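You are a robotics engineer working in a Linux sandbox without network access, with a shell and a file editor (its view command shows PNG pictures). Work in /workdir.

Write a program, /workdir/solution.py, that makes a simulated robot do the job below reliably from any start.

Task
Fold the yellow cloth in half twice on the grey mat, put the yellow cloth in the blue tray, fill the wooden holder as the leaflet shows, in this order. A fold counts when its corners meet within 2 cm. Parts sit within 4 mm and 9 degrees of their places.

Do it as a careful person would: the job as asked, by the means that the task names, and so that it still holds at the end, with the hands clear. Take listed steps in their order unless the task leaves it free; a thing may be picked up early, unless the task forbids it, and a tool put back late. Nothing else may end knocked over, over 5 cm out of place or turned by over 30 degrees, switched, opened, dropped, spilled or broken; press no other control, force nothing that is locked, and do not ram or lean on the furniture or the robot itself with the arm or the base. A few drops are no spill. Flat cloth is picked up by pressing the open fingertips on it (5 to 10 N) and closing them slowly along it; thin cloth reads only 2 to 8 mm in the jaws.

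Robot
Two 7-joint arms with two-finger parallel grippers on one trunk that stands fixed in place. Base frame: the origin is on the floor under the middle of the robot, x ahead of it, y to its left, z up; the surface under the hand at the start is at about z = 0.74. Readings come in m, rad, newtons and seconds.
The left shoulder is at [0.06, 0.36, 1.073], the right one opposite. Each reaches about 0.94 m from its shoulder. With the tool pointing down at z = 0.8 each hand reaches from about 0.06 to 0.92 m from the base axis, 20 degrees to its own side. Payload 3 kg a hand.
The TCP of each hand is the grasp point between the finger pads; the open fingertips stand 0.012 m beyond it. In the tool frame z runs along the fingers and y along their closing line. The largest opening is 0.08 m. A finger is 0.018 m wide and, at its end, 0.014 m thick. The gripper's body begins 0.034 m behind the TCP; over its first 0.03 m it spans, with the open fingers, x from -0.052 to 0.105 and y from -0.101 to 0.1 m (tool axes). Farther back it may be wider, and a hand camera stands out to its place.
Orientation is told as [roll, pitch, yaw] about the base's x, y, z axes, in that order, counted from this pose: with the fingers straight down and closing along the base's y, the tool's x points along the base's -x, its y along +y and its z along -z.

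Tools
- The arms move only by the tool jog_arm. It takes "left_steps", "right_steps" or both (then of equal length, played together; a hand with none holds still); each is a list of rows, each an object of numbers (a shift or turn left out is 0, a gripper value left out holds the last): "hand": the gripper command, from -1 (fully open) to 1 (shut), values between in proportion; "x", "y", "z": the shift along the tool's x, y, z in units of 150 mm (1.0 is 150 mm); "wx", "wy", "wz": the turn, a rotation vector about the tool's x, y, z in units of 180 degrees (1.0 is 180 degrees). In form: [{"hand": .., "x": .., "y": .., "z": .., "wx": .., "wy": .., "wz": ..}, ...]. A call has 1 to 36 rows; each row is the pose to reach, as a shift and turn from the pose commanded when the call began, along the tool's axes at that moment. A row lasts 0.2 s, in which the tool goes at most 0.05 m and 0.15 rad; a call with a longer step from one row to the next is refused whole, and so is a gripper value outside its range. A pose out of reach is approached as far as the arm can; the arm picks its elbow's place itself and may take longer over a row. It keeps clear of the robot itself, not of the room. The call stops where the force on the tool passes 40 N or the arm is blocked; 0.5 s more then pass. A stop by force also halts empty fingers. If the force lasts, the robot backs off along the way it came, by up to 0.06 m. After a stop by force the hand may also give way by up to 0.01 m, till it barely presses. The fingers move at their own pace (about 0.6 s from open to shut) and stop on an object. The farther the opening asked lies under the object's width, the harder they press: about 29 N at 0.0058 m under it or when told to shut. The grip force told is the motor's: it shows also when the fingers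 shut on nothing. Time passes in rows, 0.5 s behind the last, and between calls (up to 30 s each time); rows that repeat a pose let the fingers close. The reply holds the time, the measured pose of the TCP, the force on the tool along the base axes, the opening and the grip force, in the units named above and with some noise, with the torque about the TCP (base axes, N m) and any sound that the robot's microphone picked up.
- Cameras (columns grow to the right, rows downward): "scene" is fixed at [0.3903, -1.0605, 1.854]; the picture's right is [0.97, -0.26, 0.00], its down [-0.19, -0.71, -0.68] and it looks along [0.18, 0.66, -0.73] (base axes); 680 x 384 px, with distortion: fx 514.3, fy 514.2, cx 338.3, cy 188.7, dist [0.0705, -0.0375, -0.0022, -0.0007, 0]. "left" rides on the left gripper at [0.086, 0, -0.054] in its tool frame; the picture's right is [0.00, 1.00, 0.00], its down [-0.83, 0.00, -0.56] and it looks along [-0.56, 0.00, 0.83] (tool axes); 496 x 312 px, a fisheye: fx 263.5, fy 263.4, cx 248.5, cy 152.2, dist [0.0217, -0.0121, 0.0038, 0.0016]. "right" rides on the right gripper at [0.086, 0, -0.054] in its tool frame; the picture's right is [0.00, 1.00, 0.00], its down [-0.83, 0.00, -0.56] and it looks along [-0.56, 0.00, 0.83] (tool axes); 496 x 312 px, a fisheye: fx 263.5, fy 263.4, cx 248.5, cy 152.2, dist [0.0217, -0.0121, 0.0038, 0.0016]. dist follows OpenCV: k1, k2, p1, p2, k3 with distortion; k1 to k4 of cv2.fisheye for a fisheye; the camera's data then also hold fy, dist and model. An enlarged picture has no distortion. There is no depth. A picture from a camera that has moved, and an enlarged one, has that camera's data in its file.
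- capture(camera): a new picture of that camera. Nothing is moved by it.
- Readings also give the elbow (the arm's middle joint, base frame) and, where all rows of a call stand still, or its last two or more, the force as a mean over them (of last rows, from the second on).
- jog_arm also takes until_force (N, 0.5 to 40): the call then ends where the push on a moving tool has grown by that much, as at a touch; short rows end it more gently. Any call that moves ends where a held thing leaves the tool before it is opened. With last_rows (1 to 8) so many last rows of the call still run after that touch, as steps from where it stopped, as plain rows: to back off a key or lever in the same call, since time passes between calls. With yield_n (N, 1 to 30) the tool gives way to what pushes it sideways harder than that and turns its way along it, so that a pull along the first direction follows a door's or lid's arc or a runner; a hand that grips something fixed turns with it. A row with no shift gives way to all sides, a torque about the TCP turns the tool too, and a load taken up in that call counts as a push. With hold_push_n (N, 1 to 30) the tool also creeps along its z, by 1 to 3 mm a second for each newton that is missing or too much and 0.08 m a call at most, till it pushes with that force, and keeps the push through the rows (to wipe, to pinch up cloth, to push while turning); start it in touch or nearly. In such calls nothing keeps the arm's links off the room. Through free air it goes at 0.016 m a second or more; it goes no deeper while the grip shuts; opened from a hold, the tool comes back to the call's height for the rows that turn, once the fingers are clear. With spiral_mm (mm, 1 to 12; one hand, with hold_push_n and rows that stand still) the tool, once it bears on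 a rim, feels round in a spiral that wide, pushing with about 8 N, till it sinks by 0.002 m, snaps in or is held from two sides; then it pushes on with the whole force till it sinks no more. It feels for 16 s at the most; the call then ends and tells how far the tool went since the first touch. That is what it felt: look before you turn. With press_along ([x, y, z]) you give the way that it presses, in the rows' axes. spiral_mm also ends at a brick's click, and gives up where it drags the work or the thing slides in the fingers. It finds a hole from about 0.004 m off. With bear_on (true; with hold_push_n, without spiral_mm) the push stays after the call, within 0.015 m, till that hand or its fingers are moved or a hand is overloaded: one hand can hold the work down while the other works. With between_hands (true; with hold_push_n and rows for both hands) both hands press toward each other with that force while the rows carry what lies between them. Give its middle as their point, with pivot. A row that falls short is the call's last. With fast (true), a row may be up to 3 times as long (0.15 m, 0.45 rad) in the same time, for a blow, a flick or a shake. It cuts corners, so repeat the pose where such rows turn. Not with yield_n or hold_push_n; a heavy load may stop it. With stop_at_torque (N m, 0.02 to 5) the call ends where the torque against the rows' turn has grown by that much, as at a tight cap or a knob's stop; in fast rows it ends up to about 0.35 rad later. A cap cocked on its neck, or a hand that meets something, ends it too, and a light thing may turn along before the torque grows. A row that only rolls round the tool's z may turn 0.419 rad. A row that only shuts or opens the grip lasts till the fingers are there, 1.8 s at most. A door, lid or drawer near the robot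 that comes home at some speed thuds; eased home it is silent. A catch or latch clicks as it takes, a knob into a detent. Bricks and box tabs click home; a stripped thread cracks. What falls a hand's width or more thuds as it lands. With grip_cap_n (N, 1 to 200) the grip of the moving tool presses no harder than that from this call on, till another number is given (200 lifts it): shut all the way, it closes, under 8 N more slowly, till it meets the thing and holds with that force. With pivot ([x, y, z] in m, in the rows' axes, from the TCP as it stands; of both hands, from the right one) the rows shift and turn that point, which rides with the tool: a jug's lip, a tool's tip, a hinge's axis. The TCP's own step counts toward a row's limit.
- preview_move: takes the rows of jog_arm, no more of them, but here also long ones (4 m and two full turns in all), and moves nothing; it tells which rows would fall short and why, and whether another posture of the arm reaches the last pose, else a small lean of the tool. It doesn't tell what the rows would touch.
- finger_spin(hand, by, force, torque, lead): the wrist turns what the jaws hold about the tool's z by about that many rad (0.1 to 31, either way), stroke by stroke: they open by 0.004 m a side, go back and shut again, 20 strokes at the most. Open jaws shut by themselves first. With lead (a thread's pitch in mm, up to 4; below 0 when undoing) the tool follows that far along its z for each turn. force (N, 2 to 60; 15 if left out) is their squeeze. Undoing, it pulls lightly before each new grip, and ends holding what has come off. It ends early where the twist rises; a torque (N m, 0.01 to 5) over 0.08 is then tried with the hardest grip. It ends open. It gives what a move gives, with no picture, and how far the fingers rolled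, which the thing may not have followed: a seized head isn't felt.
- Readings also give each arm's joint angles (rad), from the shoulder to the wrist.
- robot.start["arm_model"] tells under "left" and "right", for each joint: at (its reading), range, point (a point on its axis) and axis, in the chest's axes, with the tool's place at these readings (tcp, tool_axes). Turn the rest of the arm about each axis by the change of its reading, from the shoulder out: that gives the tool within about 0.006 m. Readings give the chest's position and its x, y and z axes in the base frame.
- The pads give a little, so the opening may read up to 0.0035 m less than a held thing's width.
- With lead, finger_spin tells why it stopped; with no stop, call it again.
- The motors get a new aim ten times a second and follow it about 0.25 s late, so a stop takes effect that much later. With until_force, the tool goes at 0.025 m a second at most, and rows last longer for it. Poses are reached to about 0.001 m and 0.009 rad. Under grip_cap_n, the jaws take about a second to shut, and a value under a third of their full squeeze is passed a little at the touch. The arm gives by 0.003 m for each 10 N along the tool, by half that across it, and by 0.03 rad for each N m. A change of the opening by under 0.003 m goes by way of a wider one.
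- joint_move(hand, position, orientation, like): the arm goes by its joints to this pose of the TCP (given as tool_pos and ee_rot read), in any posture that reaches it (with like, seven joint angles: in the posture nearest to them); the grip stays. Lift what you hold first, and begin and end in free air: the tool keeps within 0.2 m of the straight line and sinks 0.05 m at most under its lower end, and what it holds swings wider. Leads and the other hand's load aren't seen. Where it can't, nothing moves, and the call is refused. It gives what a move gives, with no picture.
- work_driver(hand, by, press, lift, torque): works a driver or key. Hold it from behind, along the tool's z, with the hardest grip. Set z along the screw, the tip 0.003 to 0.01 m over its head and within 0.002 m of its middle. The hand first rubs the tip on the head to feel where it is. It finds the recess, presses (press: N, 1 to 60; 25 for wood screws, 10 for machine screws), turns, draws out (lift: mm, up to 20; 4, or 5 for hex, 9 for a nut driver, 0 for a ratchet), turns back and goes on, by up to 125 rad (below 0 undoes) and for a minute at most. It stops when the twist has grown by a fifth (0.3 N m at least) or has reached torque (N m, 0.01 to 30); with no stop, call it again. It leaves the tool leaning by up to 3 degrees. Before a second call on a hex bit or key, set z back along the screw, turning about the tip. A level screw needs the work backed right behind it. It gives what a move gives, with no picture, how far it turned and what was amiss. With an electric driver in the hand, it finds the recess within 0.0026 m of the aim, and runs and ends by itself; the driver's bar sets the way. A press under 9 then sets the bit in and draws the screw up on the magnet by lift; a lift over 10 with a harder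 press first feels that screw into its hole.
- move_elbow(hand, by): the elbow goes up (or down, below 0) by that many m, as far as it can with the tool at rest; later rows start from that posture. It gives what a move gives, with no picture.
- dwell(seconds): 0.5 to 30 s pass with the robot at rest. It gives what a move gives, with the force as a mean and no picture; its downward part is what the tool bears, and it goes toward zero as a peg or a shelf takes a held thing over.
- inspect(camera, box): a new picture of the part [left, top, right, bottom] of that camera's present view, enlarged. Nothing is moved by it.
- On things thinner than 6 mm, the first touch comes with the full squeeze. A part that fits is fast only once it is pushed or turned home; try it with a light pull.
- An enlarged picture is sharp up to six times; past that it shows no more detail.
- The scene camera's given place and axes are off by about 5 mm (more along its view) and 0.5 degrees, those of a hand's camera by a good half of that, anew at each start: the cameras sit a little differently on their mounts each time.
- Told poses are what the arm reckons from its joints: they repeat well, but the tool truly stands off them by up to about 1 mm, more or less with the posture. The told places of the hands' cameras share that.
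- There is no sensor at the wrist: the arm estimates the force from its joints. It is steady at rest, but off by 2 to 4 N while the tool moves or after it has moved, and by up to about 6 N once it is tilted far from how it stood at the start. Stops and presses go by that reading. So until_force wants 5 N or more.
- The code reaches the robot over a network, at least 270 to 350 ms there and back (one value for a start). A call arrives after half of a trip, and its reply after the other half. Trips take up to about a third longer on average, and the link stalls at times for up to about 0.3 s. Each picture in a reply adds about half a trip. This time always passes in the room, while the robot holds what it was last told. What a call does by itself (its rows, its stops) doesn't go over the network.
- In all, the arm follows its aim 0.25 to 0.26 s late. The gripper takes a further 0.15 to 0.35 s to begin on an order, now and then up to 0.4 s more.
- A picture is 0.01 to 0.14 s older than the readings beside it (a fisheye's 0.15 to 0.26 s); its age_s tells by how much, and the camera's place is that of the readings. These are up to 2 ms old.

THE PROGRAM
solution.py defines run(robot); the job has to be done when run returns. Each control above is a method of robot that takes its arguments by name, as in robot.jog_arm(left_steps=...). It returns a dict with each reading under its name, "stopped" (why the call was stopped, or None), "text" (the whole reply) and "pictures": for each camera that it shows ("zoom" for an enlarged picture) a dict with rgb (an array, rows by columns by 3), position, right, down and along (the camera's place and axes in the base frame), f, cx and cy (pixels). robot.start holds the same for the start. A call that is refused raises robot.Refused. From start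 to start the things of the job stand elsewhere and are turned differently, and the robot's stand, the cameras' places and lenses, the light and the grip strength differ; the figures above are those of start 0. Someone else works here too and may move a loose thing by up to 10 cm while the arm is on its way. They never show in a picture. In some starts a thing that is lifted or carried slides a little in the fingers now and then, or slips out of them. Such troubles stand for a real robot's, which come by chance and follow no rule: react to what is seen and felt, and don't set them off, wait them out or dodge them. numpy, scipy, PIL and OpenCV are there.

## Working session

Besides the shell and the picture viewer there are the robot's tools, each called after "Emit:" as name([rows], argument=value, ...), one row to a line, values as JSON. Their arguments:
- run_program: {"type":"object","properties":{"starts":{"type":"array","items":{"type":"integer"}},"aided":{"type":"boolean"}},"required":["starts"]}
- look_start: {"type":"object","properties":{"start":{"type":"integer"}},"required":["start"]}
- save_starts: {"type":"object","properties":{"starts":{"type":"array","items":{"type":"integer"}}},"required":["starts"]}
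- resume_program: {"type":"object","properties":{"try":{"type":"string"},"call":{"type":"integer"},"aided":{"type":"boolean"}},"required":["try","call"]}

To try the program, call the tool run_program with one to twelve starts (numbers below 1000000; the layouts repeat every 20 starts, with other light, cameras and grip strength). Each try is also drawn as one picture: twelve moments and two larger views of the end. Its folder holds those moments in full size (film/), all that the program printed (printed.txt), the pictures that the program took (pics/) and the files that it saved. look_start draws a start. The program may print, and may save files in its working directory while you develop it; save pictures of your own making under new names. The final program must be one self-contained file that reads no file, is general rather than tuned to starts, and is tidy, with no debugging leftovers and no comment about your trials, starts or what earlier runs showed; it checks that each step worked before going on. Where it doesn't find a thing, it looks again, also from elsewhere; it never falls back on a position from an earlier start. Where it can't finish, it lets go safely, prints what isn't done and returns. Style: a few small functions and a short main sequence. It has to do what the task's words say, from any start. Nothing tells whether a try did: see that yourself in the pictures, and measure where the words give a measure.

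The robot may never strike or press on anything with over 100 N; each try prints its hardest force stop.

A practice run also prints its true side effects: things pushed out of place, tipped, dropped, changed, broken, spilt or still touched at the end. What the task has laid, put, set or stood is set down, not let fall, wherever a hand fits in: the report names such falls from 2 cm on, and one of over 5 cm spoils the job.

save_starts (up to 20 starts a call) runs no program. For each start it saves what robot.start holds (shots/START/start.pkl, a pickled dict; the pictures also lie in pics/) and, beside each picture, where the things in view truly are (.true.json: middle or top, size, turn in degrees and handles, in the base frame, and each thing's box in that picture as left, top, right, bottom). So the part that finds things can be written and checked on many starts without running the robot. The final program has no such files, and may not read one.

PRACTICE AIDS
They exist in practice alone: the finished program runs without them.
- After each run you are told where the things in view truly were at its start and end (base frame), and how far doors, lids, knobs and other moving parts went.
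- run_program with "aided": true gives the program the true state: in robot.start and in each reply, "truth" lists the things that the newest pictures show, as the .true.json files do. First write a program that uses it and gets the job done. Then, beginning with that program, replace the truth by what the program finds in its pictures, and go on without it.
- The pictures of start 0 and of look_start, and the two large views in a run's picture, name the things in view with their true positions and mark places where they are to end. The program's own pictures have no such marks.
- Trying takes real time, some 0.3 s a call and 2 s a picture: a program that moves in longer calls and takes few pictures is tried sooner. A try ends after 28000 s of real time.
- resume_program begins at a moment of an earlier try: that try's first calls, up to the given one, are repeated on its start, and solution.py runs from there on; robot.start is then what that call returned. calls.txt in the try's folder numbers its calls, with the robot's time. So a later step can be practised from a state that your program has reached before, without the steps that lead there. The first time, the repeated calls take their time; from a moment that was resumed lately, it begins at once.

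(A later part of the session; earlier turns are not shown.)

```bash
cd /workdir && cat src/e_cloth.py
```

```text
# ---------------------------------------------------------------- the cloth

CLOTH = 0.292
STRIP = 0.148
TOUCH = MAT + TIPS
OVERHANG = 0.012


def cloth_outline(cell, views, z=MAT + 0.002):
    """Points about 2 mm apart round the largest yellow patch on the mat, anticlockwise."""
    xs, ys = cell.front + np.arange(-0.06, 0.56, 0.0015), np.arange(-0.4, 0.75, 0.0015)
    points = grid(xs, ys, [z]).reshape(len(xs), len(ys), 3)
    total = weight = 0
    for view in views:
        view.cover(placed(cell.parts[0].bulk * 1.2, cell.parts[0].place))
        pixels = view.pixels(points)
        shown = view.read("clear", pixels) / norm(points - view.eye) ** 4
        total, weight = total + shown * view.read("yellow", pixels), weight + shown
    patches = cv2.findContours(np.uint8(total > weight / 2), cv2.RETR_EXTERNAL, cv2.CHAIN_APPROX_NONE)[0]
    if not patches or max(map(cv2.contourArea, patches)) < 700:
        raise Trouble("the cloth does not show")
    columns, rows = max(patches, key=cv2.contourArea)[:, 0].T
    return np.c_[xs[rows], ys[columns]]


def area(outline):
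    return cv2.contourArea(np.float32(outline))


def loose_ends(cell):
    """Two pointed ends on a crumpled cloth's near side, by hand, and the ways from them into the cloth; or None."""
    outline = cell.cloth
    before, after = (unit(np.roll(outline, k, 0) - outline) for k in (14, -14))
    pointed = np.minimum(wrap(bearing(after) - bearing(-before)), 85)
    inward = unit(before + after + unit(outline.mean(0) - outline))
    aside, choices = 50 if area(outline) > 0.045 else 77, []
    for turn in (0, 25, -25, 50, -50):
        picks = [np.argmax(outline @ way(180 + turn - aside * SIDE[hand]) + 0.0006 * pointed) for hand in HANDS]
        left, right = outline[picks]
        facing = wrap(bearing(left - right) - 90)
        if 0.135 < norm(left - right) < 0.33 and abs(facing) < 60 and all(
                end[0] > cell.front and norm(end - shoulder(hand)[:2]) < 0.82 for hand, end in zip(HANDS, (left, right))):
            choices.append((max(((left - outline) @ way(facing)).max(), 0.04) + 0.0005 * abs(turn), picks))
    return [dict(zip(HANDS, points[min(choices)[1]])) for points in (outline, inward)] if choices else None


def near_corners(outline):
    """The near left and near right corners of an outline that is about square."""
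    ahead, left = way(wrap(cv2.minAreaRect(np.float32(outline))[2], 0, 90) + vec(0, 90))
    return outline[(outline @ np.transpose([left - ahead, -left - ahead])).argmax(0)]


def long_axis(outline):
    """The middle of a rectangular outline, and the bearing of its longer sides."""
    corners = cv2.boxPoints(cv2.minAreaRect(np.float32(outline)))
    return corners.mean(0), wrap(bearing(max(np.diff(corners, axis=0), key=norm)), -45, 180)


def is_neat(outline, length, slack):
    """Whether an outline is a rectangle of this length, and half as wide as the cloth."""
    sides = np.sort(cv2.minAreaRect(np.float32(outline))[1])
    return (abs(sides - (CLOTH / 2 + 0.005, length + 0.011)).max() < slack
            and area(outline) > (0.94 - 5 * slack) * sides.prod())


def lies_open(cell, slack):
    """Whether most of the cloth lies open, with a whole edge straight on the near side."""
    hem = np.linspace(*near_corners(cell.cloth), 20)
    return (abs(norm(hem[0] - hem[-1]) - CLOTH) < slack and cKDTree(cell.cloth).query(hem)[0].max() < 0.6 * slack
            and area(cell.cloth) > 0.06 - 0.2 * slack and not cell.folds)


def standby(cell, hand, y):
    """A pose for a hand to wait in while the other works at y."""
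    return vec(max(cell.front + 0.08, 0.55), SIDE[hand] * max(SIDE[hand] * y + 0.3, 0.2), 1.02, -90 * SIDE[hand], 0, 0, 0.08)


def look_at_cloth(cell):
    """Takes the cloth's outline from above, following it if it isn't where it was."""
    for _ in range(3):
        near, y = cell.cloth[:, 0].min(), (cell.cloth[:, 1].min() + cell.cloth[:, 1].max()) / 2
        travel(cell, {"left": vec(min(near + 0.07, 0.68), y, 1.02, 0, -15, 0, 0.08), "right": standby(cell, "right", y)}, 0.95)
        view = cell.look("left")
        notice_changes(cell, view)
        try:
            cell.cloth = cloth_outline(cell, [view])
        except Trouble:
            cell.cloth = cloth_outline(cell, survey_views(cell))
        log(cell, "LOOK", np.round(cv2.minAreaRect(np.float32(cell.cloth))[1], 3), round(cv2.contourArea(np.float32(cell.cloth)), 4), cloth_truth(cell))  #dbg
        if cell.cloth[:, 0].min() > near - 0.035 and abs(cell.cloth[:, 1].mean() - y) < 0.06:
            return


def clear_lane(cell):
    """Picks a strip of the mat between tray and holder to work on, and stands aside the parts that crowd it."""
    lanes = np.arange(-0.15, 0.141, 0.005)
    boxes = cell.obstacles(cell.leaflet, *cell.parts)
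    room = abs(boxes[(boxes[:, 0] < cell.front + 0.28) & (boxes[:, 2] > MAT), 1] - lanes[:, None]).min(1, initial=0.17)
    cell.lane = lanes[np.argmax(room + 0.1 * lanes)]
    limit = min(cell.lane - CLOTH / 2, cell.cloth[:, 1].min() + 0.01) - 0.135
    part = max(cell.parts, key=lambda part: placed(part.bulk, part.place)[:, 1].max())
    if placed(part.bulk, part.place)[:, 1].max() < limit:
        return True
    park(cell, "left")
    locate(cell, part, False)
    return make_room(cell, part, left_limit=limit - 0.02)


def shut_hands(cell):
    return [hand for hand in HANDS if cell.opening[hand] < 0.005]


def has_cloth(cell, least=0.0008):
    return all(cell.width(hand) > least for hand in shut_hands(cell))


def check_grip(cell):
    if not has_cloth(cell):
        raise Trouble("the cloth is not in the fingers")


def jaw_yaw(hand, inward):
    """The yaw at which the jaws close along a way."""
    return wrap(bearing(inward) - 90, -75 * SIDE[hand], 180)


def first_yellow(view, edge, inward):
    """Where the cloth begins, going inward, near where it is thought to."""
    spots = edge + grid(*[np.arange(-0.04, 0.04, 0.001)] * 2) @ way(bearing(inward) + vec(0, 90))
    yellow = [view.at("yellow", np.c_[spots + inward * a, np.full(len(spots), MAT + 0.002)]) for a in (0, 0.003, 0.006)]
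    spots = spots[np.min(yellow, 0) > 0.45]
    if len(spots) < 50 or (spots[0] - edge) @ inward < -0.038:
        raise Trouble("the cloth is not where it was")
    return spots[:8].mean(0)


def press_down(cell, poses, depth=0.0015):
    """Lowers the fingertips at these poses till they touch the cloth, and then a little more."""
    cell.move({hand: [moved(pose, up=-0.01)] for hand, pose in poses.items()}, 0.003, until_force=6)
    cell.move({hand: [moved(cell.pose(hand), up=-depth)] for hand in poses})


def pinch(cell, spots, inward, lean=0):
    """Presses the open fingertips on either side of each spot, shuts the outer one on the inner, and lifts."""
    yaws = {hand: jaw_yaw(hand, inward) for hand in spots}
    poses = {hand: stretched(hand, vec(spot, TOUCH, yaws[hand], 0.9 * inward + lean * way(yaws[hand]), 0.044))
             for hand, spot in spots.items()}
    cell.must_move({hand: [moved(pose, up=0.05)] * 3 + [moved(pose, up=0.02)] for hand, pose in poses.items()}, 0.025)
    press_down(cell, poses)
    poses = {hand: moved(pose, z=cell.pose(hand)[2]) for hand, pose in poses.items()}
    cell.move({hand: [pose] * 3 + [moved(pose, 0.022 * inward, opening=0)] * 3 for hand, pose in poses.items()},
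              0.0025, hold_push_n=7)
    if cell.now["stopped"]:
        raise Trouble("the pinch was stopped")
    cell.move({hand: [moved(cell.pose(hand), up=0.04)] for hand in spots}, 0.01)
    log(cell, "PINCH", [cell.width(hand) for hand in spots], cloth_truth(cell))  #dbg


def check_pinch(cell):
    """Puts the cloth back if a hand has missed it. Once it is taken up, its folds count no more."""
    if not has_cloth(cell):
        cell.move({hand: [moved(cell.pose(hand), up=-0.025)] for hand in shut_hands(cell)}, 0.01)
        release(cell)
        raise Trouble("the pinch missed the cloth")
    cell.folds = 0


def release(cell):
    """Opens the jaws and lifts them off the cloth."""
    poses = {hand: moved(cell.pose(hand), up=0.003, opening=0.04) for hand in shut_hands(cell)}
    cell.move({hand: [pose] * 3 + [moved(pose, up=0.035)] for hand, pose in poses.items()}, 0.006)


def astride(cell, span):
    """The y of the left and of the right hand, a span apart across the lane."""
    return cell.lane + span * vec(0.5, -0.5)


def abreast(cell, span, x, z, splay=0):
    """Poses of the shut hands, a span apart across the lane, at a distance from the table's edge and a height."""
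    lean = np.interp(span, (0.125, 0.17), (8, 5)) + splay
    return {hand: stretched(hand, vec(cell.front + x, cell.lane + SIDE[hand] * span / 2, z, -90 * SIDE[hand], 0, -lean * SIDE[hand], 0))
            for hand in shut_hands(cell)}


def hold_out(cell, *where):
    """Brings the hands that hold the cloth abreast, with the wrists farther apart if the arms would meet."""
    if not cell.move({hand: [pose] for hand, pose in abreast(cell, *where).items()}, 0.025):
        check_grip(cell)
        cell.move({hand: [vec(cell.pose(hand)[:5], pose[5:]), pose] for hand, pose in abreast(cell, *where, 6).items()}, 0.025)
    check_grip(cell)


def pull_taut(cell, span, widest):
    """Lets the cloth hang and moves the hands apart, a little at a time, till it pulls on them. Gives their span."""
    hold_out(cell, span - 0.005, 0.14, 1.09)
    pulls = []
    for span in np.append(np.arange(span, widest - 0.002, 0.005), widest):
        hold_out(cell, span, 0.14, 1.09)
        pulls.append(cell.now["right_ft_force"][1] - cell.now["left_ft_force"][1])
        log(cell, "pull", round(span, 3), np.round([cell.now[hand + "_ft_force"][1] for hand in HANDS], 1), [cell.width(hand) for hand in HANDS])  #dbg
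        if pulls[-1] > min(pulls) + 7:
            return span - 0.005
    return span


def draw_onto_mat(cell, span, *passage):
    """Draws the hanging cloth over the table's edge, by way of these points (x, z), till its hem lies on the mat."""
    hands, z = shut_hands(cell), 0.915
    for point in (-0.025, max(cell.pose(hands[0])[2], 1.08)), *passage:
        hold_out(cell, span, *point)
    for _ in range(10):
        hold_out(cell, span, 0.19, z)
        cell.cloth = cloth_outline(cell, [cell.look(hand) for hand in hands])
        short = cell.front + 0.012 - cell.cloth[:, 0].min()
        log(cell, "drawn", short, cloth_truth(cell))  #dbg
        if short < 0:
            break
        z += 0.007 + 0.6 * short


def lay_out(cell):
    """Lets the held cloth hang, pulls it taut if both hands have it, and lays it out on the mat."""
    hands, span = shut_hands(cell), 0
    if len(hands) == 2:
        span = pull_taut(cell, np.clip(norm((cell.pose("left") - cell.pose("right"))[:2]) - 0.012, 0.125, 0.25), 0.268)
    else:
        idle = HANDS[hands[0] == "left"]
        cell.go(idle, standby(cell, idle, cell.lane))
        hold_out(cell, span, 0.12, 1.16)
    log(cell, "span", span, cloth_truth(cell))  #dbg
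    draw_onto_mat(cell, span, (-0.03, 0.79), (0.08, 0.79), (0.19, 0.8))
    reach, points = min(cell.cloth[:, 0].min() + 0.275, cell.front + 0.305, 0.84), cell.obstacles()
    while reach > cell.front + 0.22 and min(clearance(moved(pose, opening=0.04), points) for pose in
                                            abreast(cell, span, reach - cell.front, TOUCH + 0.015).values()) < 0.006:
        reach -= 0.01
    hold_out(cell, span, reach - cell.front, TOUCH + 0.018)
    release(cell)
    cell.cloth = grid([cell.front, reach], [cell.lane])


def spread(cell):
    """Takes the cloth by two near ends and lays it out; by turns with all layers there and with the top one alone."""
    ends, ways = loose_ends(cell)
    inward, left = way(bearing(ends["left"] - ends["right"]) - vec(90, 0))
    deeper = 0.017 if cell.folds or cell.history.count(spread) % 4 == 0 else -0.007
    above = {hand: stretched(hand, vec(end, TOUCH + 0.07, jaw_yaw(hand, inward), -7 * left * SIDE[hand], 0.08))
             for hand, end in ends.items()}
    hands, spots = HANDS, {}
    for height, inset in ((0.9, 0.023), (MAT, 0.03)):
        cell.must_move({hand: cell.route(hand, above[hand], height) for hand in hands})
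        for hand in hands:
            spots[hand] = first_yellow(cell.look(hand), ends[hand], ways[hand]) + inset * ways[hand] + deeper * inward
        span = (spots["left"] - spots["right"]) @ left
        spots.update({hand: spots[hand] + max(0, 0.112 - span) / len(hands) * left * SIDE[hand] for hand in hands})
        pinch(cell, {hand: spots[hand] for hand in hands}, inward, np.interp(span, (0.127, 0.143), (6, 3)))
        hands = [hand for hand in HANDS if cell.width(hand) < 0.0012]
        if not hands:
            break
    check_pinch(cell)
    lay_out(cell)


def gather(cell):
    """Takes the cloth up by one hand, wherever it lies, and lays it out."""
    spots = np.vstack([cell.cloth[::4] * (1 - k) + cell.cloth.mean(0) * k for k in np.arange(0.1, 1, 0.1)])
    depths = np.array([cv2.pointPolygonTest(np.float32(cell.cloth), tuple(spot), True) for spot in spots])
    room = np.minimum(cKDTree(cell.obstacles(cell.tray)[:, :2]).query(spots)[0] - 0.04, spots[:, 0] - cell.front - 0.02)
    spot = spots[np.argmax(np.minimum(depths, room).clip(max=0.02) - 0.05 * (spots[:, 0] + abs(spots[:, 1] - spots[:, 1].mean())))]
    cell.go("left", stretched("left", vec(spot, TOUCH + 0.09, -90, 0, 0, 0.044)), 0.9)
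    pinch(cell, {"left": spot}, way(0))
    check_pinch(cell)
    cell.move({"left": [stretched("left", moved(cell.pose("left"), z=1.0))]}, 0.025)
    lay_out(cell)


def sweep(cell):
    """Holds the cloth down at one side and sweeps the other flat with the fingertips; the sides by turns."""
    still, moving = HANDS[::-1] if cell.history[-2:] == [sweep] * 2 else HANDS
    hem = near_corners(cell.cloth)
    facing, points = bearing(hem[0] - hem[1]) - 90, cell.obstacles()

    def pose(hand, across):
        spot = hem[HANDS.index(still)] + 0.069 * way(facing) + across * way(facing + 90 * SIDE[moving])
        return stretched(hand, vec(spot, TOUCH + 0.0022, facing - 90 * SIDE[hand], 0, 0, 0.08))

    starts = {still: pose(still, 0.02), moving: pose(moving, 0.145)}
    ends = [pose(moving, across) for across in np.arange(0.145, CLOTH + 0.012, 0.005)]
    end = ends[np.argmax([clearance(end, points) < 0.005 for end in ends[1:]] + [True])]
    cell.must_move({hand: cell.route(hand, moved(start, up=0.04), 0.9) + [moved(start, up=0.012)] for hand, start in starts.items()})
    press_down(cell, {still: starts[still]}, 0.0037)
    cell.move({moving: [starts[moving]] * 2 + [end, moved(end, up=0.04)]}, 0.008)
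    log(cell, "swept", round(norm(end[:2] - starts[still][:2]) + .02, 3), cell.now[still + "_ft_force"])  #dbg
    cell.move({hand: [moved(cell.pose(hand), z=TOUCH + 0.06)] for hand in HANDS}, 0.015)


def hem_corners(outline, width):
    """The two near corners, left and right, as they would lie if their tips lay flat."""
    tips = np.array([outline[np.argmax(outline @ (-1, SIDE[hand]))] for hand in HANDS])
    corners = []
    for hand, tip in zip(HANDS, tips):
        ways = way(bearing(tips[0] - tips[1]) - vec(90, 90 + 90 * SIDE[hand]))
        offsets = (outline - tip) @ ways.T
        sides = [offsets[(abs(offsets[:, 1 - k] - 0.032) < 0.012) & (abs(offsets[:, k]) < 0.019), k] for k in (0, 1)]
        if min(map(len, sides)) < 4:
            raise Trouble("a corner of the cloth does not lie flat")
        corners.append(tip + [np.median(side) for side in sides] @ ways)
    if abs(norm(corners[0] - corners[1]) - width) > 0.018 + 0.04 * width:
        raise Trouble("the cloth's hem does not lie straight")
    return np.array(corners)


def pressing(hem):
    """Poses of both shut hands on the cloth, a little behind the corners of its hem."""
    facing, half = bearing(hem[0] - hem[1]) - 90, max(norm(hem[0] - hem[1]) / 2 - 0.015, 0.054)
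    ahead, left = way(facing + vec(0, 90))
    return {hand: stretched(hand, vec(hem.mean(0) + 0.04 * ahead + half * left * side, TOUCH, facing - 90 * side, -4 * left * side, 0), 0.34)
            for hand, side in SIDE.items()}


def hover(cell, poses):
    """Takes the cloth's outline from close above these poses."""
    cell.must_move({hand: cell.route(hand, moved(pose, up=0.06), MAT) + [moved(pose, up=0.06)] for hand, pose in poses.items()}, 0.025)
    cell.cloth = cloth_outline(cell, [cell.look(hand) for hand in poses])


def slide(cell, push, first, *later):
    """Presses on the flat cloth, slides it along through these poses of the hands and takes its new outline."""
    cell.must_move({hand: cell.route(hand, moved(pose, up=0.04), MAT) + [moved(pose, up=0.018)] for hand, pose in first.items()})
    press_down(cell, first)
    cell.move({hand: [cell.pose(hand)] * 3 + [moved(poses[hand], z=cell.pose(hand)[2]) for poses in later + later[-1:]]
               for hand in first}, 0.004, hold_push_n=push)
    log(cell, "pressed", [round(cell.pose(hand)[2] - TOUCH, 4) for hand in first], cell.now["left_joint angles"])  #dbg
    hover(cell, later[-1])
    log(cell, "slid", round(cell.cloth[:, 0].min() - cell.front, 4), cloth_truth(cell))  #dbg


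def jut_out(cell, width):
    """Slides the cloth into the lane, till its hem juts over the table's edge. Gives the hem's corners."""
    hover(cell, pressing(hem_corners(cell.cloth, width)))
    for _ in range(4):
        hem = hem_corners(cell.cloth, width)
        inland = hem[:, 0].min() > cell.front - 0.002
        goal = grid([cell.front + (-OVERHANG if inland else 0.015)], astride(cell, norm(hem[0] - hem[1])))
        slide(cell, 6, pressing(hem), pressing(goal))
        if inland and cKDTree(cell.cloth).query(goal)[0].max() < 0.019:
            return goal
    raise Trouble("the cloth's hem does not come to the table's edge")


def pad_pose(hold, ahead, z, lean, opening):
    """The pose with the tip of the near pad ahead of a hold (x, y, yaw, facing) and z above the mat."""
    x, y, yaw, facing = hold
    pose = vec((x, y) + ahead * way(facing), MAT + z, yaw, lean * way(facing), opening)
    pose[:3] += tool_axes(pose) @ (0, np.sign(facing - yaw) * opening / 2, -TIPS)
    return pose


def pad_paths(holds, *steps):
    """Paths of the hands through steps (ahead, z, lean, opening) from their holds."""
    return {hand: [stretched(hand, pad_pose(hold, *step)) for step in steps] for hand, hold in holds.items()}


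def feel_edge(cell):
    """Finds the table's edge exactly, by a light touch."""
    start, end = (pad_pose((cell.front, 0, -90, 0), x, -0.006, 25, 0.04) for x in (-0.012, 0.02))
    goals = {"left": start, "right": standby(cell, "right", 0)}
    cell.must_move({hand: cell.route(hand, goal, 0.95) for hand, goal in goals.items()})
    cell.move({"left": [end]}, 0.002, until_force=5)
    beyond = 0.02 + cell.pose("left")[0] - end[0]
    log(cell, "edge felt", cell.front, beyond)  #dbg
    cell.move({"left": [start]})
    if -0.006 < beyond < 0.016:
        cell.front += beyond
        return True
    return False


def scooping(holds, *steps):
    """Paths through steps (ahead, z, opening) at the table's edge, with as much lean as each wrist allows."""
    paths = {}
    for hand, hold in holds.items():
        lean = np.interp(norm(hold[:2] - shoulder(hand)[:2]), (0.37, 0.43), (18, 25))
        paths[hand] = [stretched(hand, pad_pose(hold, ahead, z, lean, opening)) for ahead, z, opening in steps]
    return paths


def hem_tip(cell, hand, y):
    """The x at which the cloth begins near the table's edge, at about this y."""
    spots = grid(cell.front + np.arange(-0.024, 0.005, 0.0005), y + np.linspace(-0.009, 0.009, 7), [MAT])
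    return spots[cell.look(hand).at("yellow", spots) > 0.6, 0].min(initial=np.inf)


def scoop(cell, thickness, *tries):
    """Takes a hem that juts out: the near pad rises against it and lifts it, and the far one shuts on that.

    A try tells at which y each hand takes it, and how deep. Where a layer is missed, the hem is put back for the next.
    """
    above = -0.025, 0.03, 0.08
    for ys, push in tries:
        holds = {hand: vec(cell.front - 0.004, y, -90 * SIDE[hand], 0) for hand, y in zip(HANDS, ys)}
        cell.must_move({hand: cell.route(hand, pose, MAT) + [pose] for hand, (pose,) in scooping(holds, above).items()}, 0.025)
        for hand, hold in holds.items():
            hold[0] = min(hem_tip(cell, hand, hold[1]) + push, cell.front - 0.001)
        cell.must_move(scooping(holds, (-0.027, -0.02, 0.08)), 0.025)
        log(cell, "joints", [cell.now[hand + "_joint angles"][4:6] for hand in holds], [round(h[0] - cell.front, 4) for h in holds.values()], cloth_truth(cell))  #dbg
        cell.must_move(scooping(holds, (-0.006, -0.02, 0.08), (0.0015, 0.005, 0.075), (0.011, 0.021, 0.02), *[(0.011, 0.021, 0)] * 3), 0.0025)
        if all([hem_tip(cell, hand, hold[1]) > cell.front + 0.002 for hand, hold in holds.items()]) and has_cloth(cell, thickness):
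            log(cell, "SCOOP", [cell.width(hand) for hand in holds], cloth_truth(cell))  #dbg
            return
        log(cell, "SCOOP", [cell.width(hand) for hand in holds], cloth_truth(cell))  #dbg
        cell.must_move(scooping(holds, (0.008, 0.02, 0.02), (0.004, 0.02, 0.02), (-0.045, 0.01, 0.02), (-0.045, 0.03, 0.08), above), 0.006)
    raise Trouble("the fingers did not get all of the hem")


def lay_hem(cell, holds, x, height):
    """Lays down a hem that is held x from its edge, lets go of it, and strokes and presses it flat with the far finger."""
    cell.must_move(pad_paths(holds, (x, height + 0.007, 18, 0)), 0.008)
    cell.look(next(iter(holds))); log(cell, "laid", np.round(list(holds.values()), 3)[:, :2].ravel(), cloth_truth(cell))  #dbg
    check_grip(cell)
    cell.must_move(pad_paths(holds, *[(x - 0.022, height + 0.001, 14, 0.024)] * 4), 0.004)
    cell.look(next(iter(holds))); log(cell, "opened", cloth_truth(cell))  #dbg
    cell.must_move(pad_paths(holds, (-0.019, height + 0.005, 0, 0.024)), 0.004)
    cell.move(pad_paths(holds, (-0.019, height - 0.009, 0, 0.024)), 0.002, until_force=5)
    cell.must_move(pad_paths(holds, (-0.019, 0.06, 0, 0.024)), 0.015)


def corner_holds(hem, span):
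    """Holds for both hands, a span apart on a hem."""
    left = unit(hem[0] - hem[1])
    return {hand: vec(hem.mean(0) + left * SIDE[hand] * span / 2, bearing(left) - vec(90 + 90 * SIDE[hand], 90)) for hand in HANDS}


def curl_offset(cell, hem):
    """How far to the left of its true middle the hem's middle shows, where one side of the cloth is curled."""
    bulges = [np.ptp(vec(corner[1], cell.cloth[(abs(cell.cloth - corner - (0.07, 0)) < (0.055, 0.045)).all(1), 1])) for corner in hem]
    return np.clip((bulges[1] - bulges[0]) / 0.006, -1, 1) * max(0, CLOTH - 0.003 - norm(hem[0] - hem[1])) / 2


def fold_over(cell, span, width, height, shift):
    """Draws the hanging cloth onto the mat anew and lays the held hem on the other, its corners shifted by this much."""
    draw_onto_mat(cell, span, (-0.01, 0.955))
    hem = hem_corners(cell.cloth, width)
    if cKDTree(cell.cloth).query(hem)[0].max() > 0.012:
        raise Trouble("a corner of the lower hem is curled")
    cell.cloth, cell.folds = np.vstack([hem, hem + (CLOTH / 2, 0)]), cell.folds + 1
    holds = corner_holds(hem + shift, span)
    cell.must_move(pad_paths(holds, (0.165, 0.12, 0, 0), (0.12, 0.09, 8, 0), (0.06, 0.044, 15, 0)), 0.015)
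    lay_hem(cell, holds, 0.015, height)


def fold_once(cell):
    """Takes the open cloth's near corners and folds it in half."""
    hem = jut_out(cell, CLOTH)
    span, offset = min(CLOTH, norm(hem[0] - hem[1])) - 0.037, curl_offset(cell, hem)
    scoop(cell, 0.0009, (astride(cell, span), 0.007), (astride(cell, span - 0.014), 0.009))
    span = pull_taut(cell, cell.pose("left")[1] - cell.pose("right")[1], CLOTH - 0.018)
    fold_over(cell, span, CLOTH, 0.004, (0, offset - 0.002))


def fold_again(cell):
    """Takes the near end of the once folded cloth and folds it in half."""
    hem = jut_out(cell, STRIP)
    span = np.clip(norm(hem[0] - hem[1]) - 0.027, 0.11, 0.124)
    scoop(cell, 0.0018, *((astride(cell, span) + 0.0015, push) for push in (0.007, 0.009)))
    hold_out(cell, span + 0.006, 0.15, 1.08)
    bulge = [(0.006, 0), (0, 0)]  # the first fold stands up in a loop, so its end looks nearer than it is
    fold_over(cell, span + 0.006, STRIP, 0.008, bulge)


def turn_strip(cell, goal=0):
    """Turns the once folded cloth on the mat to a bearing; at 0 it lies along the lane, its fold on the left."""
    middle, along = long_axis(cell.cloth)
    inland = cell.front + 0.17, cell.lane
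    stages = (middle, along), (inland, along), (inland, goal)
    slide(cell, 8, *({"left": vec(spot, TOUCH, yaw - 90, 0, 0, 0.08)} for spot, yaw in stages))


def unfold(cell):
    """Turns the once folded cloth back till its open side is near, and takes it up by its top layer."""
    turn_strip(cell, -90)
    look_at_cloth(cell)
    (spread if loose_ends(cell) else gather)(cell)


def point_out(cell):
    """Turns and slides the packet till its loose corners point over the table's edge. Gives their y."""
    for _ in range(5):
        corners = cv2.boxPoints(cv2.minAreaRect(np.float32(cell.cloth)))
        middle, tip = corners.mean(0), cell.cloth[cell.cloth[:, 0] < cell.cloth[:, 0].min() + 0.02]
        facing, short = bearing(middle - corners[np.argmax(corners @ way(200))]), tip[:, 0].min() - cell.front + 0.0185
        if abs(facing) < 14 and abs(short) < 0.004:
            return (tip[:, 1].min() + tip[:, 1].max()) / 2
        start = vec(middle - 0.025 * way(facing), TOUCH, facing, 0, 0, 0.07)
        end = moved(start, (-short, 0)) if abs(facing) < 14 else vec(cell.front + 0.06, middle[1], TOUCH, 0, 0, 0, 0.07)
        slide(cell, 8, {"left": start}, {"left": end})
    raise Trouble("the folded cloth does not come to the table's edge")


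def stow(cell):
    """Takes the packet by its four corners and lays it in the tray, along the diagonal that is in easiest reach."""
    y = point_out(cell)
    scoop(cell, 0.0032, ([y], 0.015), ([y], 0.017))
    holds = {"left": vec(cell.front - OVERHANG, y, -90, 0)}
    cell.must_move(pad_paths(holds, (0.04, 0.06, 25, 0), (0.09, 0.13, 25, 0), (0.15, 0.185, 20, 0), (0.17, 0.245, 15, 0)), 0.015)
    steps = (0.2, 0.245, 15, 0), (0.2, 0.19, 22, 0), (0.165, 0.16, 25, 0), (0.095, 0.095, 25, 0), (0.06, 0.05, 22, 0)
    for _ in range(3):
        tray = cell.tray.place
        choices = [vec(tray[:2] - 0.095 * way(facing), facing - 90, facing) for facing in wrap(tray[3] + 45, 45, 90) + vec(0, 90)]
        holds = {"left": min(choices, key=lambda hold: max(arm_length("left", pad_pose(hold, *step)) for step in steps))}
        cell.move(pad_paths(holds, steps[0]), 0.02)
        notice_changes(cell, cell.look("left"))
        if norm((cell.tray.place - tray)[:2]) < 0.01:
            break
    check_grip(cell)
    cell.move(pad_paths(holds, *steps), 0.014)
    cell.cloth = grid([-0.1, 0.1], [0]) + cell.tray.place[:2]
    lay_hem(cell, holds, 0.028, 0.012)


def lies_in_tray(cell, slack):
    """Looks from straight above whether the cloth lies neatly folded within the tray's walls."""
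    cell.go("left", stretched("left", vec(cell.cloth.mean(0) - (0.01, 0.03), 1.01, -90, 0, 15, 0.08)))
    view = cell.look("left")
    find(cell, cell.tray, [view], span=(0.03, 0.03))
    outline = cloth_outline(cell, [view], MAT + 0.01)
    log(cell, "LOOK", np.round(cv2.minAreaRect(np.float32(outline))[1], 3), round(cv2.contourArea(np.float32(outline)), 4), cloth_truth(cell))  #dbg
    inside = abs((outline - cell.tray.place[:2]) @ way(cell.tray.place[3] + vec(0, 90)).T).max() < 0.112
    return inside and is_neat(outline, CLOTH / 2, slack)


def next_step(cell, slack):
    """What the cloth on the mat needs next. A fold that isn't neat, or a step that keeps failing, means starting over."""
    lengthwise = cell.folds == 1 and abs(long_axis(cell.cloth)[1]) < 20
    if cell.folds == 2 and is_neat(cell.cloth, CLOTH / 2, slack):
        steps = [stow]
    elif cell.folds == 1 and is_neat(cell.cloth, CLOTH, slack):
        steps = [fold_again if lengthwise else turn_strip]
    elif lies_open(cell, 0.02) and spread not in cell.history[-1:]:
        steps = [fold_once]
    else:
        steps = [sweep] * bool(lies_open(cell, 0.1) and spread in cell.history[-2:])
    steps += [unfold] if lengthwise else [spread] * bool(loose_ends(cell))
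    return next((step for step in steps if cell.history[1:][-3:] != [step] * 3), gather)


def work_cloth(cell):
    """Looks at the cloth and does what it needs next. Tells whether it lies folded in the tray."""
    look_at_cloth(cell)
    slack = 0.011 + 0.0005 * len(cell.history)
    in_tray = norm(cell.cloth.mean(0) - cell.tray.place[:2]) < 0.13
    if in_tray and cell.folds == 2 and lies_in_tray(cell, slack):
        return True
    if not clear_lane(cell):
        return False
    cell.history.append(gather if in_tray else next_step(cell, slack))
    log(cell, "STEP", cell.history[-1].__name__)  #dbg
    cell.history[-1](cell)
    return False
```

```bash
cd /workdir && cat src/f_main.py && sed -n 1,110p src/a_base.py && ls runs | tail -30
```

```text
# ---------------------------------------------------------------- the job

def lift_off(cell, hand):
    """Opens a hand a little and raises it."""
    pose = moved(cell.pose(hand), opening=min(cell.width(hand) + 0.014, 0.08))
    cell.move({hand: [pose] * 3 + [stretched(hand, moved(pose, z=max(pose[2], MAT + 0.16)))]}, 0.03)


def free_hands(cell):
    """Sets down whatever is held, opens the hands and lifts them clear."""
    for hand in HANDS:
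        if hand not in shut_hands(cell) or cell.width(hand) < 0.0008:
            lift_off(cell, hand)
    if any(cell.width(hand) < 0.007 for hand in shut_hands(cell)):
        with suppress(Trouble, cell.robot.Refused):
            lay_out(cell)
    for hand in shut_hands(cell):
        cell.move({hand: [moved(cell.pose(hand), (max(0, cell.front + 0.15 - cell.pose(hand)[0]), 0))]}, 0.01, until_force=8)
        cell.move({hand: [moved(cell.pose(hand), z=MAT + 0.03)]}, 0.01, until_force=6)
        lift_off(cell, hand)
    if norm((cell.pose("left") - cell.pose("right"))[:2]) > 0.35:
        with suppress(cell.robot.Refused):
            cell.unwind(*HANDS)


def persist(cell, tries, failure, step, *args):
    """Repeats a step till it reports success."""
    for _ in range(tries):
        try:
            if step(cell, *args):
                return
        except (Trouble, cell.robot.Refused) as trouble:
            print("Trying again:", trouble)
            log(cell, "TROUBLE", trouble)  #dbg
            free_hands(cell)
    raise Trouble(failure)


def run(robot):
    cell = Cell(robot)
    try:
        persist(cell, 2, "the things of the job were not found", survey)
        persist(cell, 14, "there is no room to fold the cloth; the holder is not filled", clear_lane)
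        persist(cell, 3, "the table's edge was not found; cloth and holder are left", feel_edge)
        persist(cell, 30, "the cloth does not lie folded in the tray; the holder is not filled", work_cloth)
        fill_holder(cell)
    except (Trouble, robot.Refused) as trouble:
        print("Not done:", trouble)
        free_hands(cell)
    with suppress(Trouble, robot.Refused):
        park(cell, *HANDS)
"""Folds the yellow cloth twice, lays it in the blue tray and fills the wooden holder.

Lengths are in metres and angles in degrees, in the base frame.
A hand pose is (x, y, z, yaw, lean_x, lean_y, opening); the lean is the way the fingers point.
A thing's place is (x, y, z, yaw, tip, spin): its middle, and turns about its z, y and z.
"""
from contextlib import suppress

import cv2
import numpy as np
from scipy.spatial import cKDTree
from scipy.spatial.transform import Rotation

MAT = 0.74
TIPS = 0.012
HANDS = ("left", "right")
SIDE = {"left": 1, "right": -1}
FINGERS_DOWN = np.diag([-1.0, 1.0, -1.0])


class Trouble(Exception):
    """A step did not work."""


# ---------------------------------------------------------------- geometry

def vec(*parts):
    return np.hstack(parts).astype(float)


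def norm(v):
    return np.linalg.norm(v, axis=-1)


def unit(v):
    return v / (norm(v)[..., None] + 1e-12)


def way(angle):
    return np.stack([np.cos(np.radians(angle)), np.sin(np.radians(angle))], -1)


def bearing(v):
    return np.degrees(np.arctan2(v[..., 1], v[..., 0]))


def wrap(angle, near=0.0, period=360.0):
    return near + (angle - near + period / 2) % period - period / 2


def grid(*axes):
    return np.stack(np.meshgrid(*axes, indexing="ij"), -1).reshape(-1, len(axes)).astype(float)


def leaning(lean):
    return Rotation.from_rotvec(np.radians([lean[1], -lean[0], 0])).as_matrix()


def tool_axes(pose):
    return leaning(pose[4:6]) @ Rotation.from_euler("z", pose[3], degrees=True).as_matrix() @ FINGERS_DOWN


def hand_pose(hand, position, axes, opening):
    """The pose of a tool with these axes; its yaw is counted within the wrist's range."""
    lean = unit(axes[:2, 2]) * np.degrees(np.arccos(np.clip(-axes[2, 2], -1, 1)))
    yaw = bearing((leaning(lean).T @ axes @ FINGERS_DOWN)[:2, 0])
    return vec(position, wrap(yaw, easy_yaw(hand, position)), lean, opening)


def shoulder(hand):
    return vec(0.06, 0.36 * SIDE[hand], 1.073)


def easy_yaw(hand, position):
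    """The yaw in the middle of the wrist's range."""
    return bearing(position[:2] - shoulder(hand)[:2]) - 45 * SIDE[hand]


def arm_length(hand, pose):
    """How far the wrist is from the shoulder."""
    along = tool_axes(pose)[:, 2]
    flange = pose[:3] - 0.207 * along - shoulder(hand)
    return norm(flange - 0.088 * unit(flange - along * (flange @ along)))


def within_reach(hand, pose):
    return 0.27 < arm_length(hand, pose) < 0.706 and abs(pose[3] - easy_yaw(hand, pose)) < 140


def moved(pose, by=(0, 0), up=0.0, z=None, opening=None):
    """A copy of a pose, shifted, set to a height or given another opening."""
    pose = np.array(pose, float)
    pose[:2] += by
    pose[2] = pose[2] + up if z is None else z
    if opening is not None:
        pose[6] = opening
    return pose


def placed(points, places):
    """A thing's own points in the base frame, for one place or for many."""
    places = np.asarray(places, float)
    axes = Rotation.from_euler("ZYZ", places[..., 3:6], degrees=True).as_matrix()
    return places[..., None, :3] + points @ np.swapaxes(axes, -1, -2)


def turned(*profile):
    """Points on the rims of a round solid, from its (height, radius) pairs."""
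    return np.array([vec(r * way(a), z) for z, r in profile for a in range(0, 360, 20)])

056_start2467
056_start2469
056_start2474
056_start2476
057_start2467
058_start2467
059_start2492
059_start2493
059_start2494
059_start2495
059_start2496
059_start2497
059_start2498
059_start2499
059_start2500
059_start2501
059_start2502
059_start2503
060_start2496
060_start2504
060_start2505
060_start2506
060_start2507
060_start2508
060_start2509
060_start2510
060_start2511
060_start2512
060_start2520
060_start2523
```

```bash
cd /workdir && cat src/dbg.py sm.py lg.sh build.sh; d=$(ls -d runs/060_*2520*); grep -n "SHORT\|STEP\|TROUBLE\|Trouble\|UNW\|SCOOP\|joints" $d/printed.txt | cut -c1-200 | head -80
```

```text
import pickle, time
np.set_printoptions(precision=4, suppress=True, linewidth=250)
_T = {}; _N = [0]
def truth(cell, name):
    for t in cell.now.get("truth", []): _T[t["name"]] = t
    return {k: v for k, v in _T.get(name, {}).items() if k not in ("name", "box", "size")}
def log(cell, *a):
    with open("log.txt", "a") as f: print(f"[{cell.now['t']:.0f} v{_N[0]-1}]", *a, file=f)
def seen(cell, thing, place, mark):
    t = truth(cell, thing.name)
    log(cell, "seen", thing.name, place[:6], round(float(mark), 2), "err", np.round((place[:2] - t["centre"][:2]) * 1e3, 1) if t else "")
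def keep(cell, hand, view):
    with open("views.pkl", "ab") as f: pickle.dump((view.lens, view.opening, cell.mounts[hand], cell.now["t"], cell.now.get("truth")), f)
    _N[0] += 1
VAR = {}
def cloth_truth(cell):
    t = truth(cell, "yellow cloth")
    if "own_corners" not in t: return ""
    c = np.array(t["own_corners"]); o = np.round((c - (0, 0, MAT)) * 1e3).astype(int)
    d = np.sort([norm(c[i] - c[j]) * 1e3 for i in range(4) for j in range(i)]).round()
    return f"| {' '.join('%d,%d,%d' % tuple(p) for p in o)} top {(t['top_z'] - MAT) * 1e3:.0f} open {t['lies_open']} d {d[0]:.0f} {d[1]:.0f} {d[5]:.0f}"
_P = []
def peek(cell, centre=None, size=0.2, label=""):
    if "scene" not in _T: _T["scene"] = cell.robot.capture(camera="scene")["pictures"]["scene"]
    s = _T["scene"]; c = vec(truth(cell, "yellow cloth")["centre"] if centre is None else centre)
    l = np.array([s[k] for k in ("right", "down", "along")]) @ (c - s["position"]); u, v, h = s["cx"] + s["f"] * l[0] / l[2], s["cy"] + s["f"] * l[1] / l[2], s["f"] * size / l[2]
    im = cell.robot.inspect(camera="scene", box=[int(u - h), int(v - h * .8), int(u + h), int(v + h * .8)])["pictures"]["zoom"]["rgb"]
    show(im, label)
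def show(im, label=""):
    h, w = im.shape[:2]; k = min(w, int(h * 1.25)); im = cv2.resize(np.ascontiguousarray(im[:, (w - k) // 2:(w + k) // 2, ::-1]), (300, 240), interpolation=cv2.INTER_AREA)
    cv2.putText(im, label, (2, 14), 0, .5, (0, 0, 255), 1); _P.append(im); p = _P + [im * 0] * (-len(_P) % 4)
    cv2.imwrite("peek.png", np.vstack([np.hstack(p[i:i + 4]) for i in range(0, len(p), 4)]))
def top(cell, hand="left", label="top"):
    v = cell.look(hand); t = truth(cell, "yellow cloth"); m = vec(t["centre"]); h = max(.11, abs(np.array(t["own_corners"]) - m)[:, :2].max() + .02)
    show(cv2.remap(v.lens["rgb"], v.pixels(grid(m[0] + np.linspace(h, -h, 240), m[1] + np.linspace(h, -h, 300) * 1.25, [MAT + .004]).reshape(240, 300, 3)).astype(np.float32), None, 1), label)
    return v
def joints_log(cell, before, options):
    with open("joints.txt", "a") as f: print(f"{before['t']:.1f} {cell.now['t']:.1f}", list(options), *[f"{h[0]} {cell.now[h + '_tool_pos']} {cell.now[h + '_joint angles']} {cell.now[h + '_ft_force']}" for h in HANDS], (cell.now["stopped"] or "")[:60], file=f)
"""sm.py run [starts] : one line per stage with the corners relative to the bottom right one"""
import sys,glob,re
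import numpy as np
for d in sorted(glob.glob(f'runs/{sys.argv[1]}_*')):
    if sys.argv[2:] and d.split('start')[1] not in sys.argv[2:]: continue
    out=[]
    for l in open(d+'/log.txt'):
        w=l.split('] ',1)[-1].split()
        if not w: continue
        m=re.search(r'open ([\d.]+) d (\d+) (\d+) (\d+)',l)
        if w[0]=='VAR': out.append(' '.join(re.findall(r': (-?[\d.]+)',l)))
        elif w[0] in('STOP','SHORT','UNWIND'): out.append(w[0]+'@'+l[1:].split()[0])
        elif w[0]=='TROUBLE': out.append('!'+'_'.join(w[2:7]))
        elif w[0]=='STEP': out.append({'spread':'SP','gather':'GA','fold':'F','turn_strip':'TU','fold_once':'F1','fold_again':'F2','stow':'ST','sweep':'SW'}[w[1]])
        elif w[0]=='SCOOP': out.append('w'+'/'.join(str(round(float(x)*1e3,1)) for x in re.search(r'SCOOP \[(.*?)\]',l)[1].split(',')))
        elif w[0]=='LOOK' and m:
            t=f'v{re.search(r" v(-?[0-9]+)",l)[1]}:'+(f'({m[2]},{m[3]},{m[4]})' if int(m[2])<45 else f'o{m[1]}')
            if out and t.split(':')[1]==out[-1].split(':')[-1] and out[-1][0]=='v': out.pop()
            out.append(t)
    print(d.split('start')[1],' '.join(out))
#!/bin/bash
# lg.sh run starts... : cloth part of the log
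r=$1; shift
for s in "$@"; do echo "== $s"; grep -v "seen\|label\|plan \|gripped\|in hand\|set down\|edges\|over rim\|lowered\|SEATED" runs/${r}_start$s/log.txt | sed 's/np.int64//g;s/np.float64//g' | sed -E 's/([0-9]\.[0-9]{4})[0-9]+/\1/g' | cut -c1-${W:-170}; done
#!/bin/bash
# build.sh [final | extra-file]  : joins src/[a-f]_*.py into solution.py
cd /workdir
if [ "$1" = final ]; then cat src/[a-f]_*.py | grep -v '#dbg$' > solution.py
else cat src/[a-f]_*.py src/dbg.py $1 > solution.py; fi
python3 -c "import ast;ast.parse(open('solution.py').read())"
```

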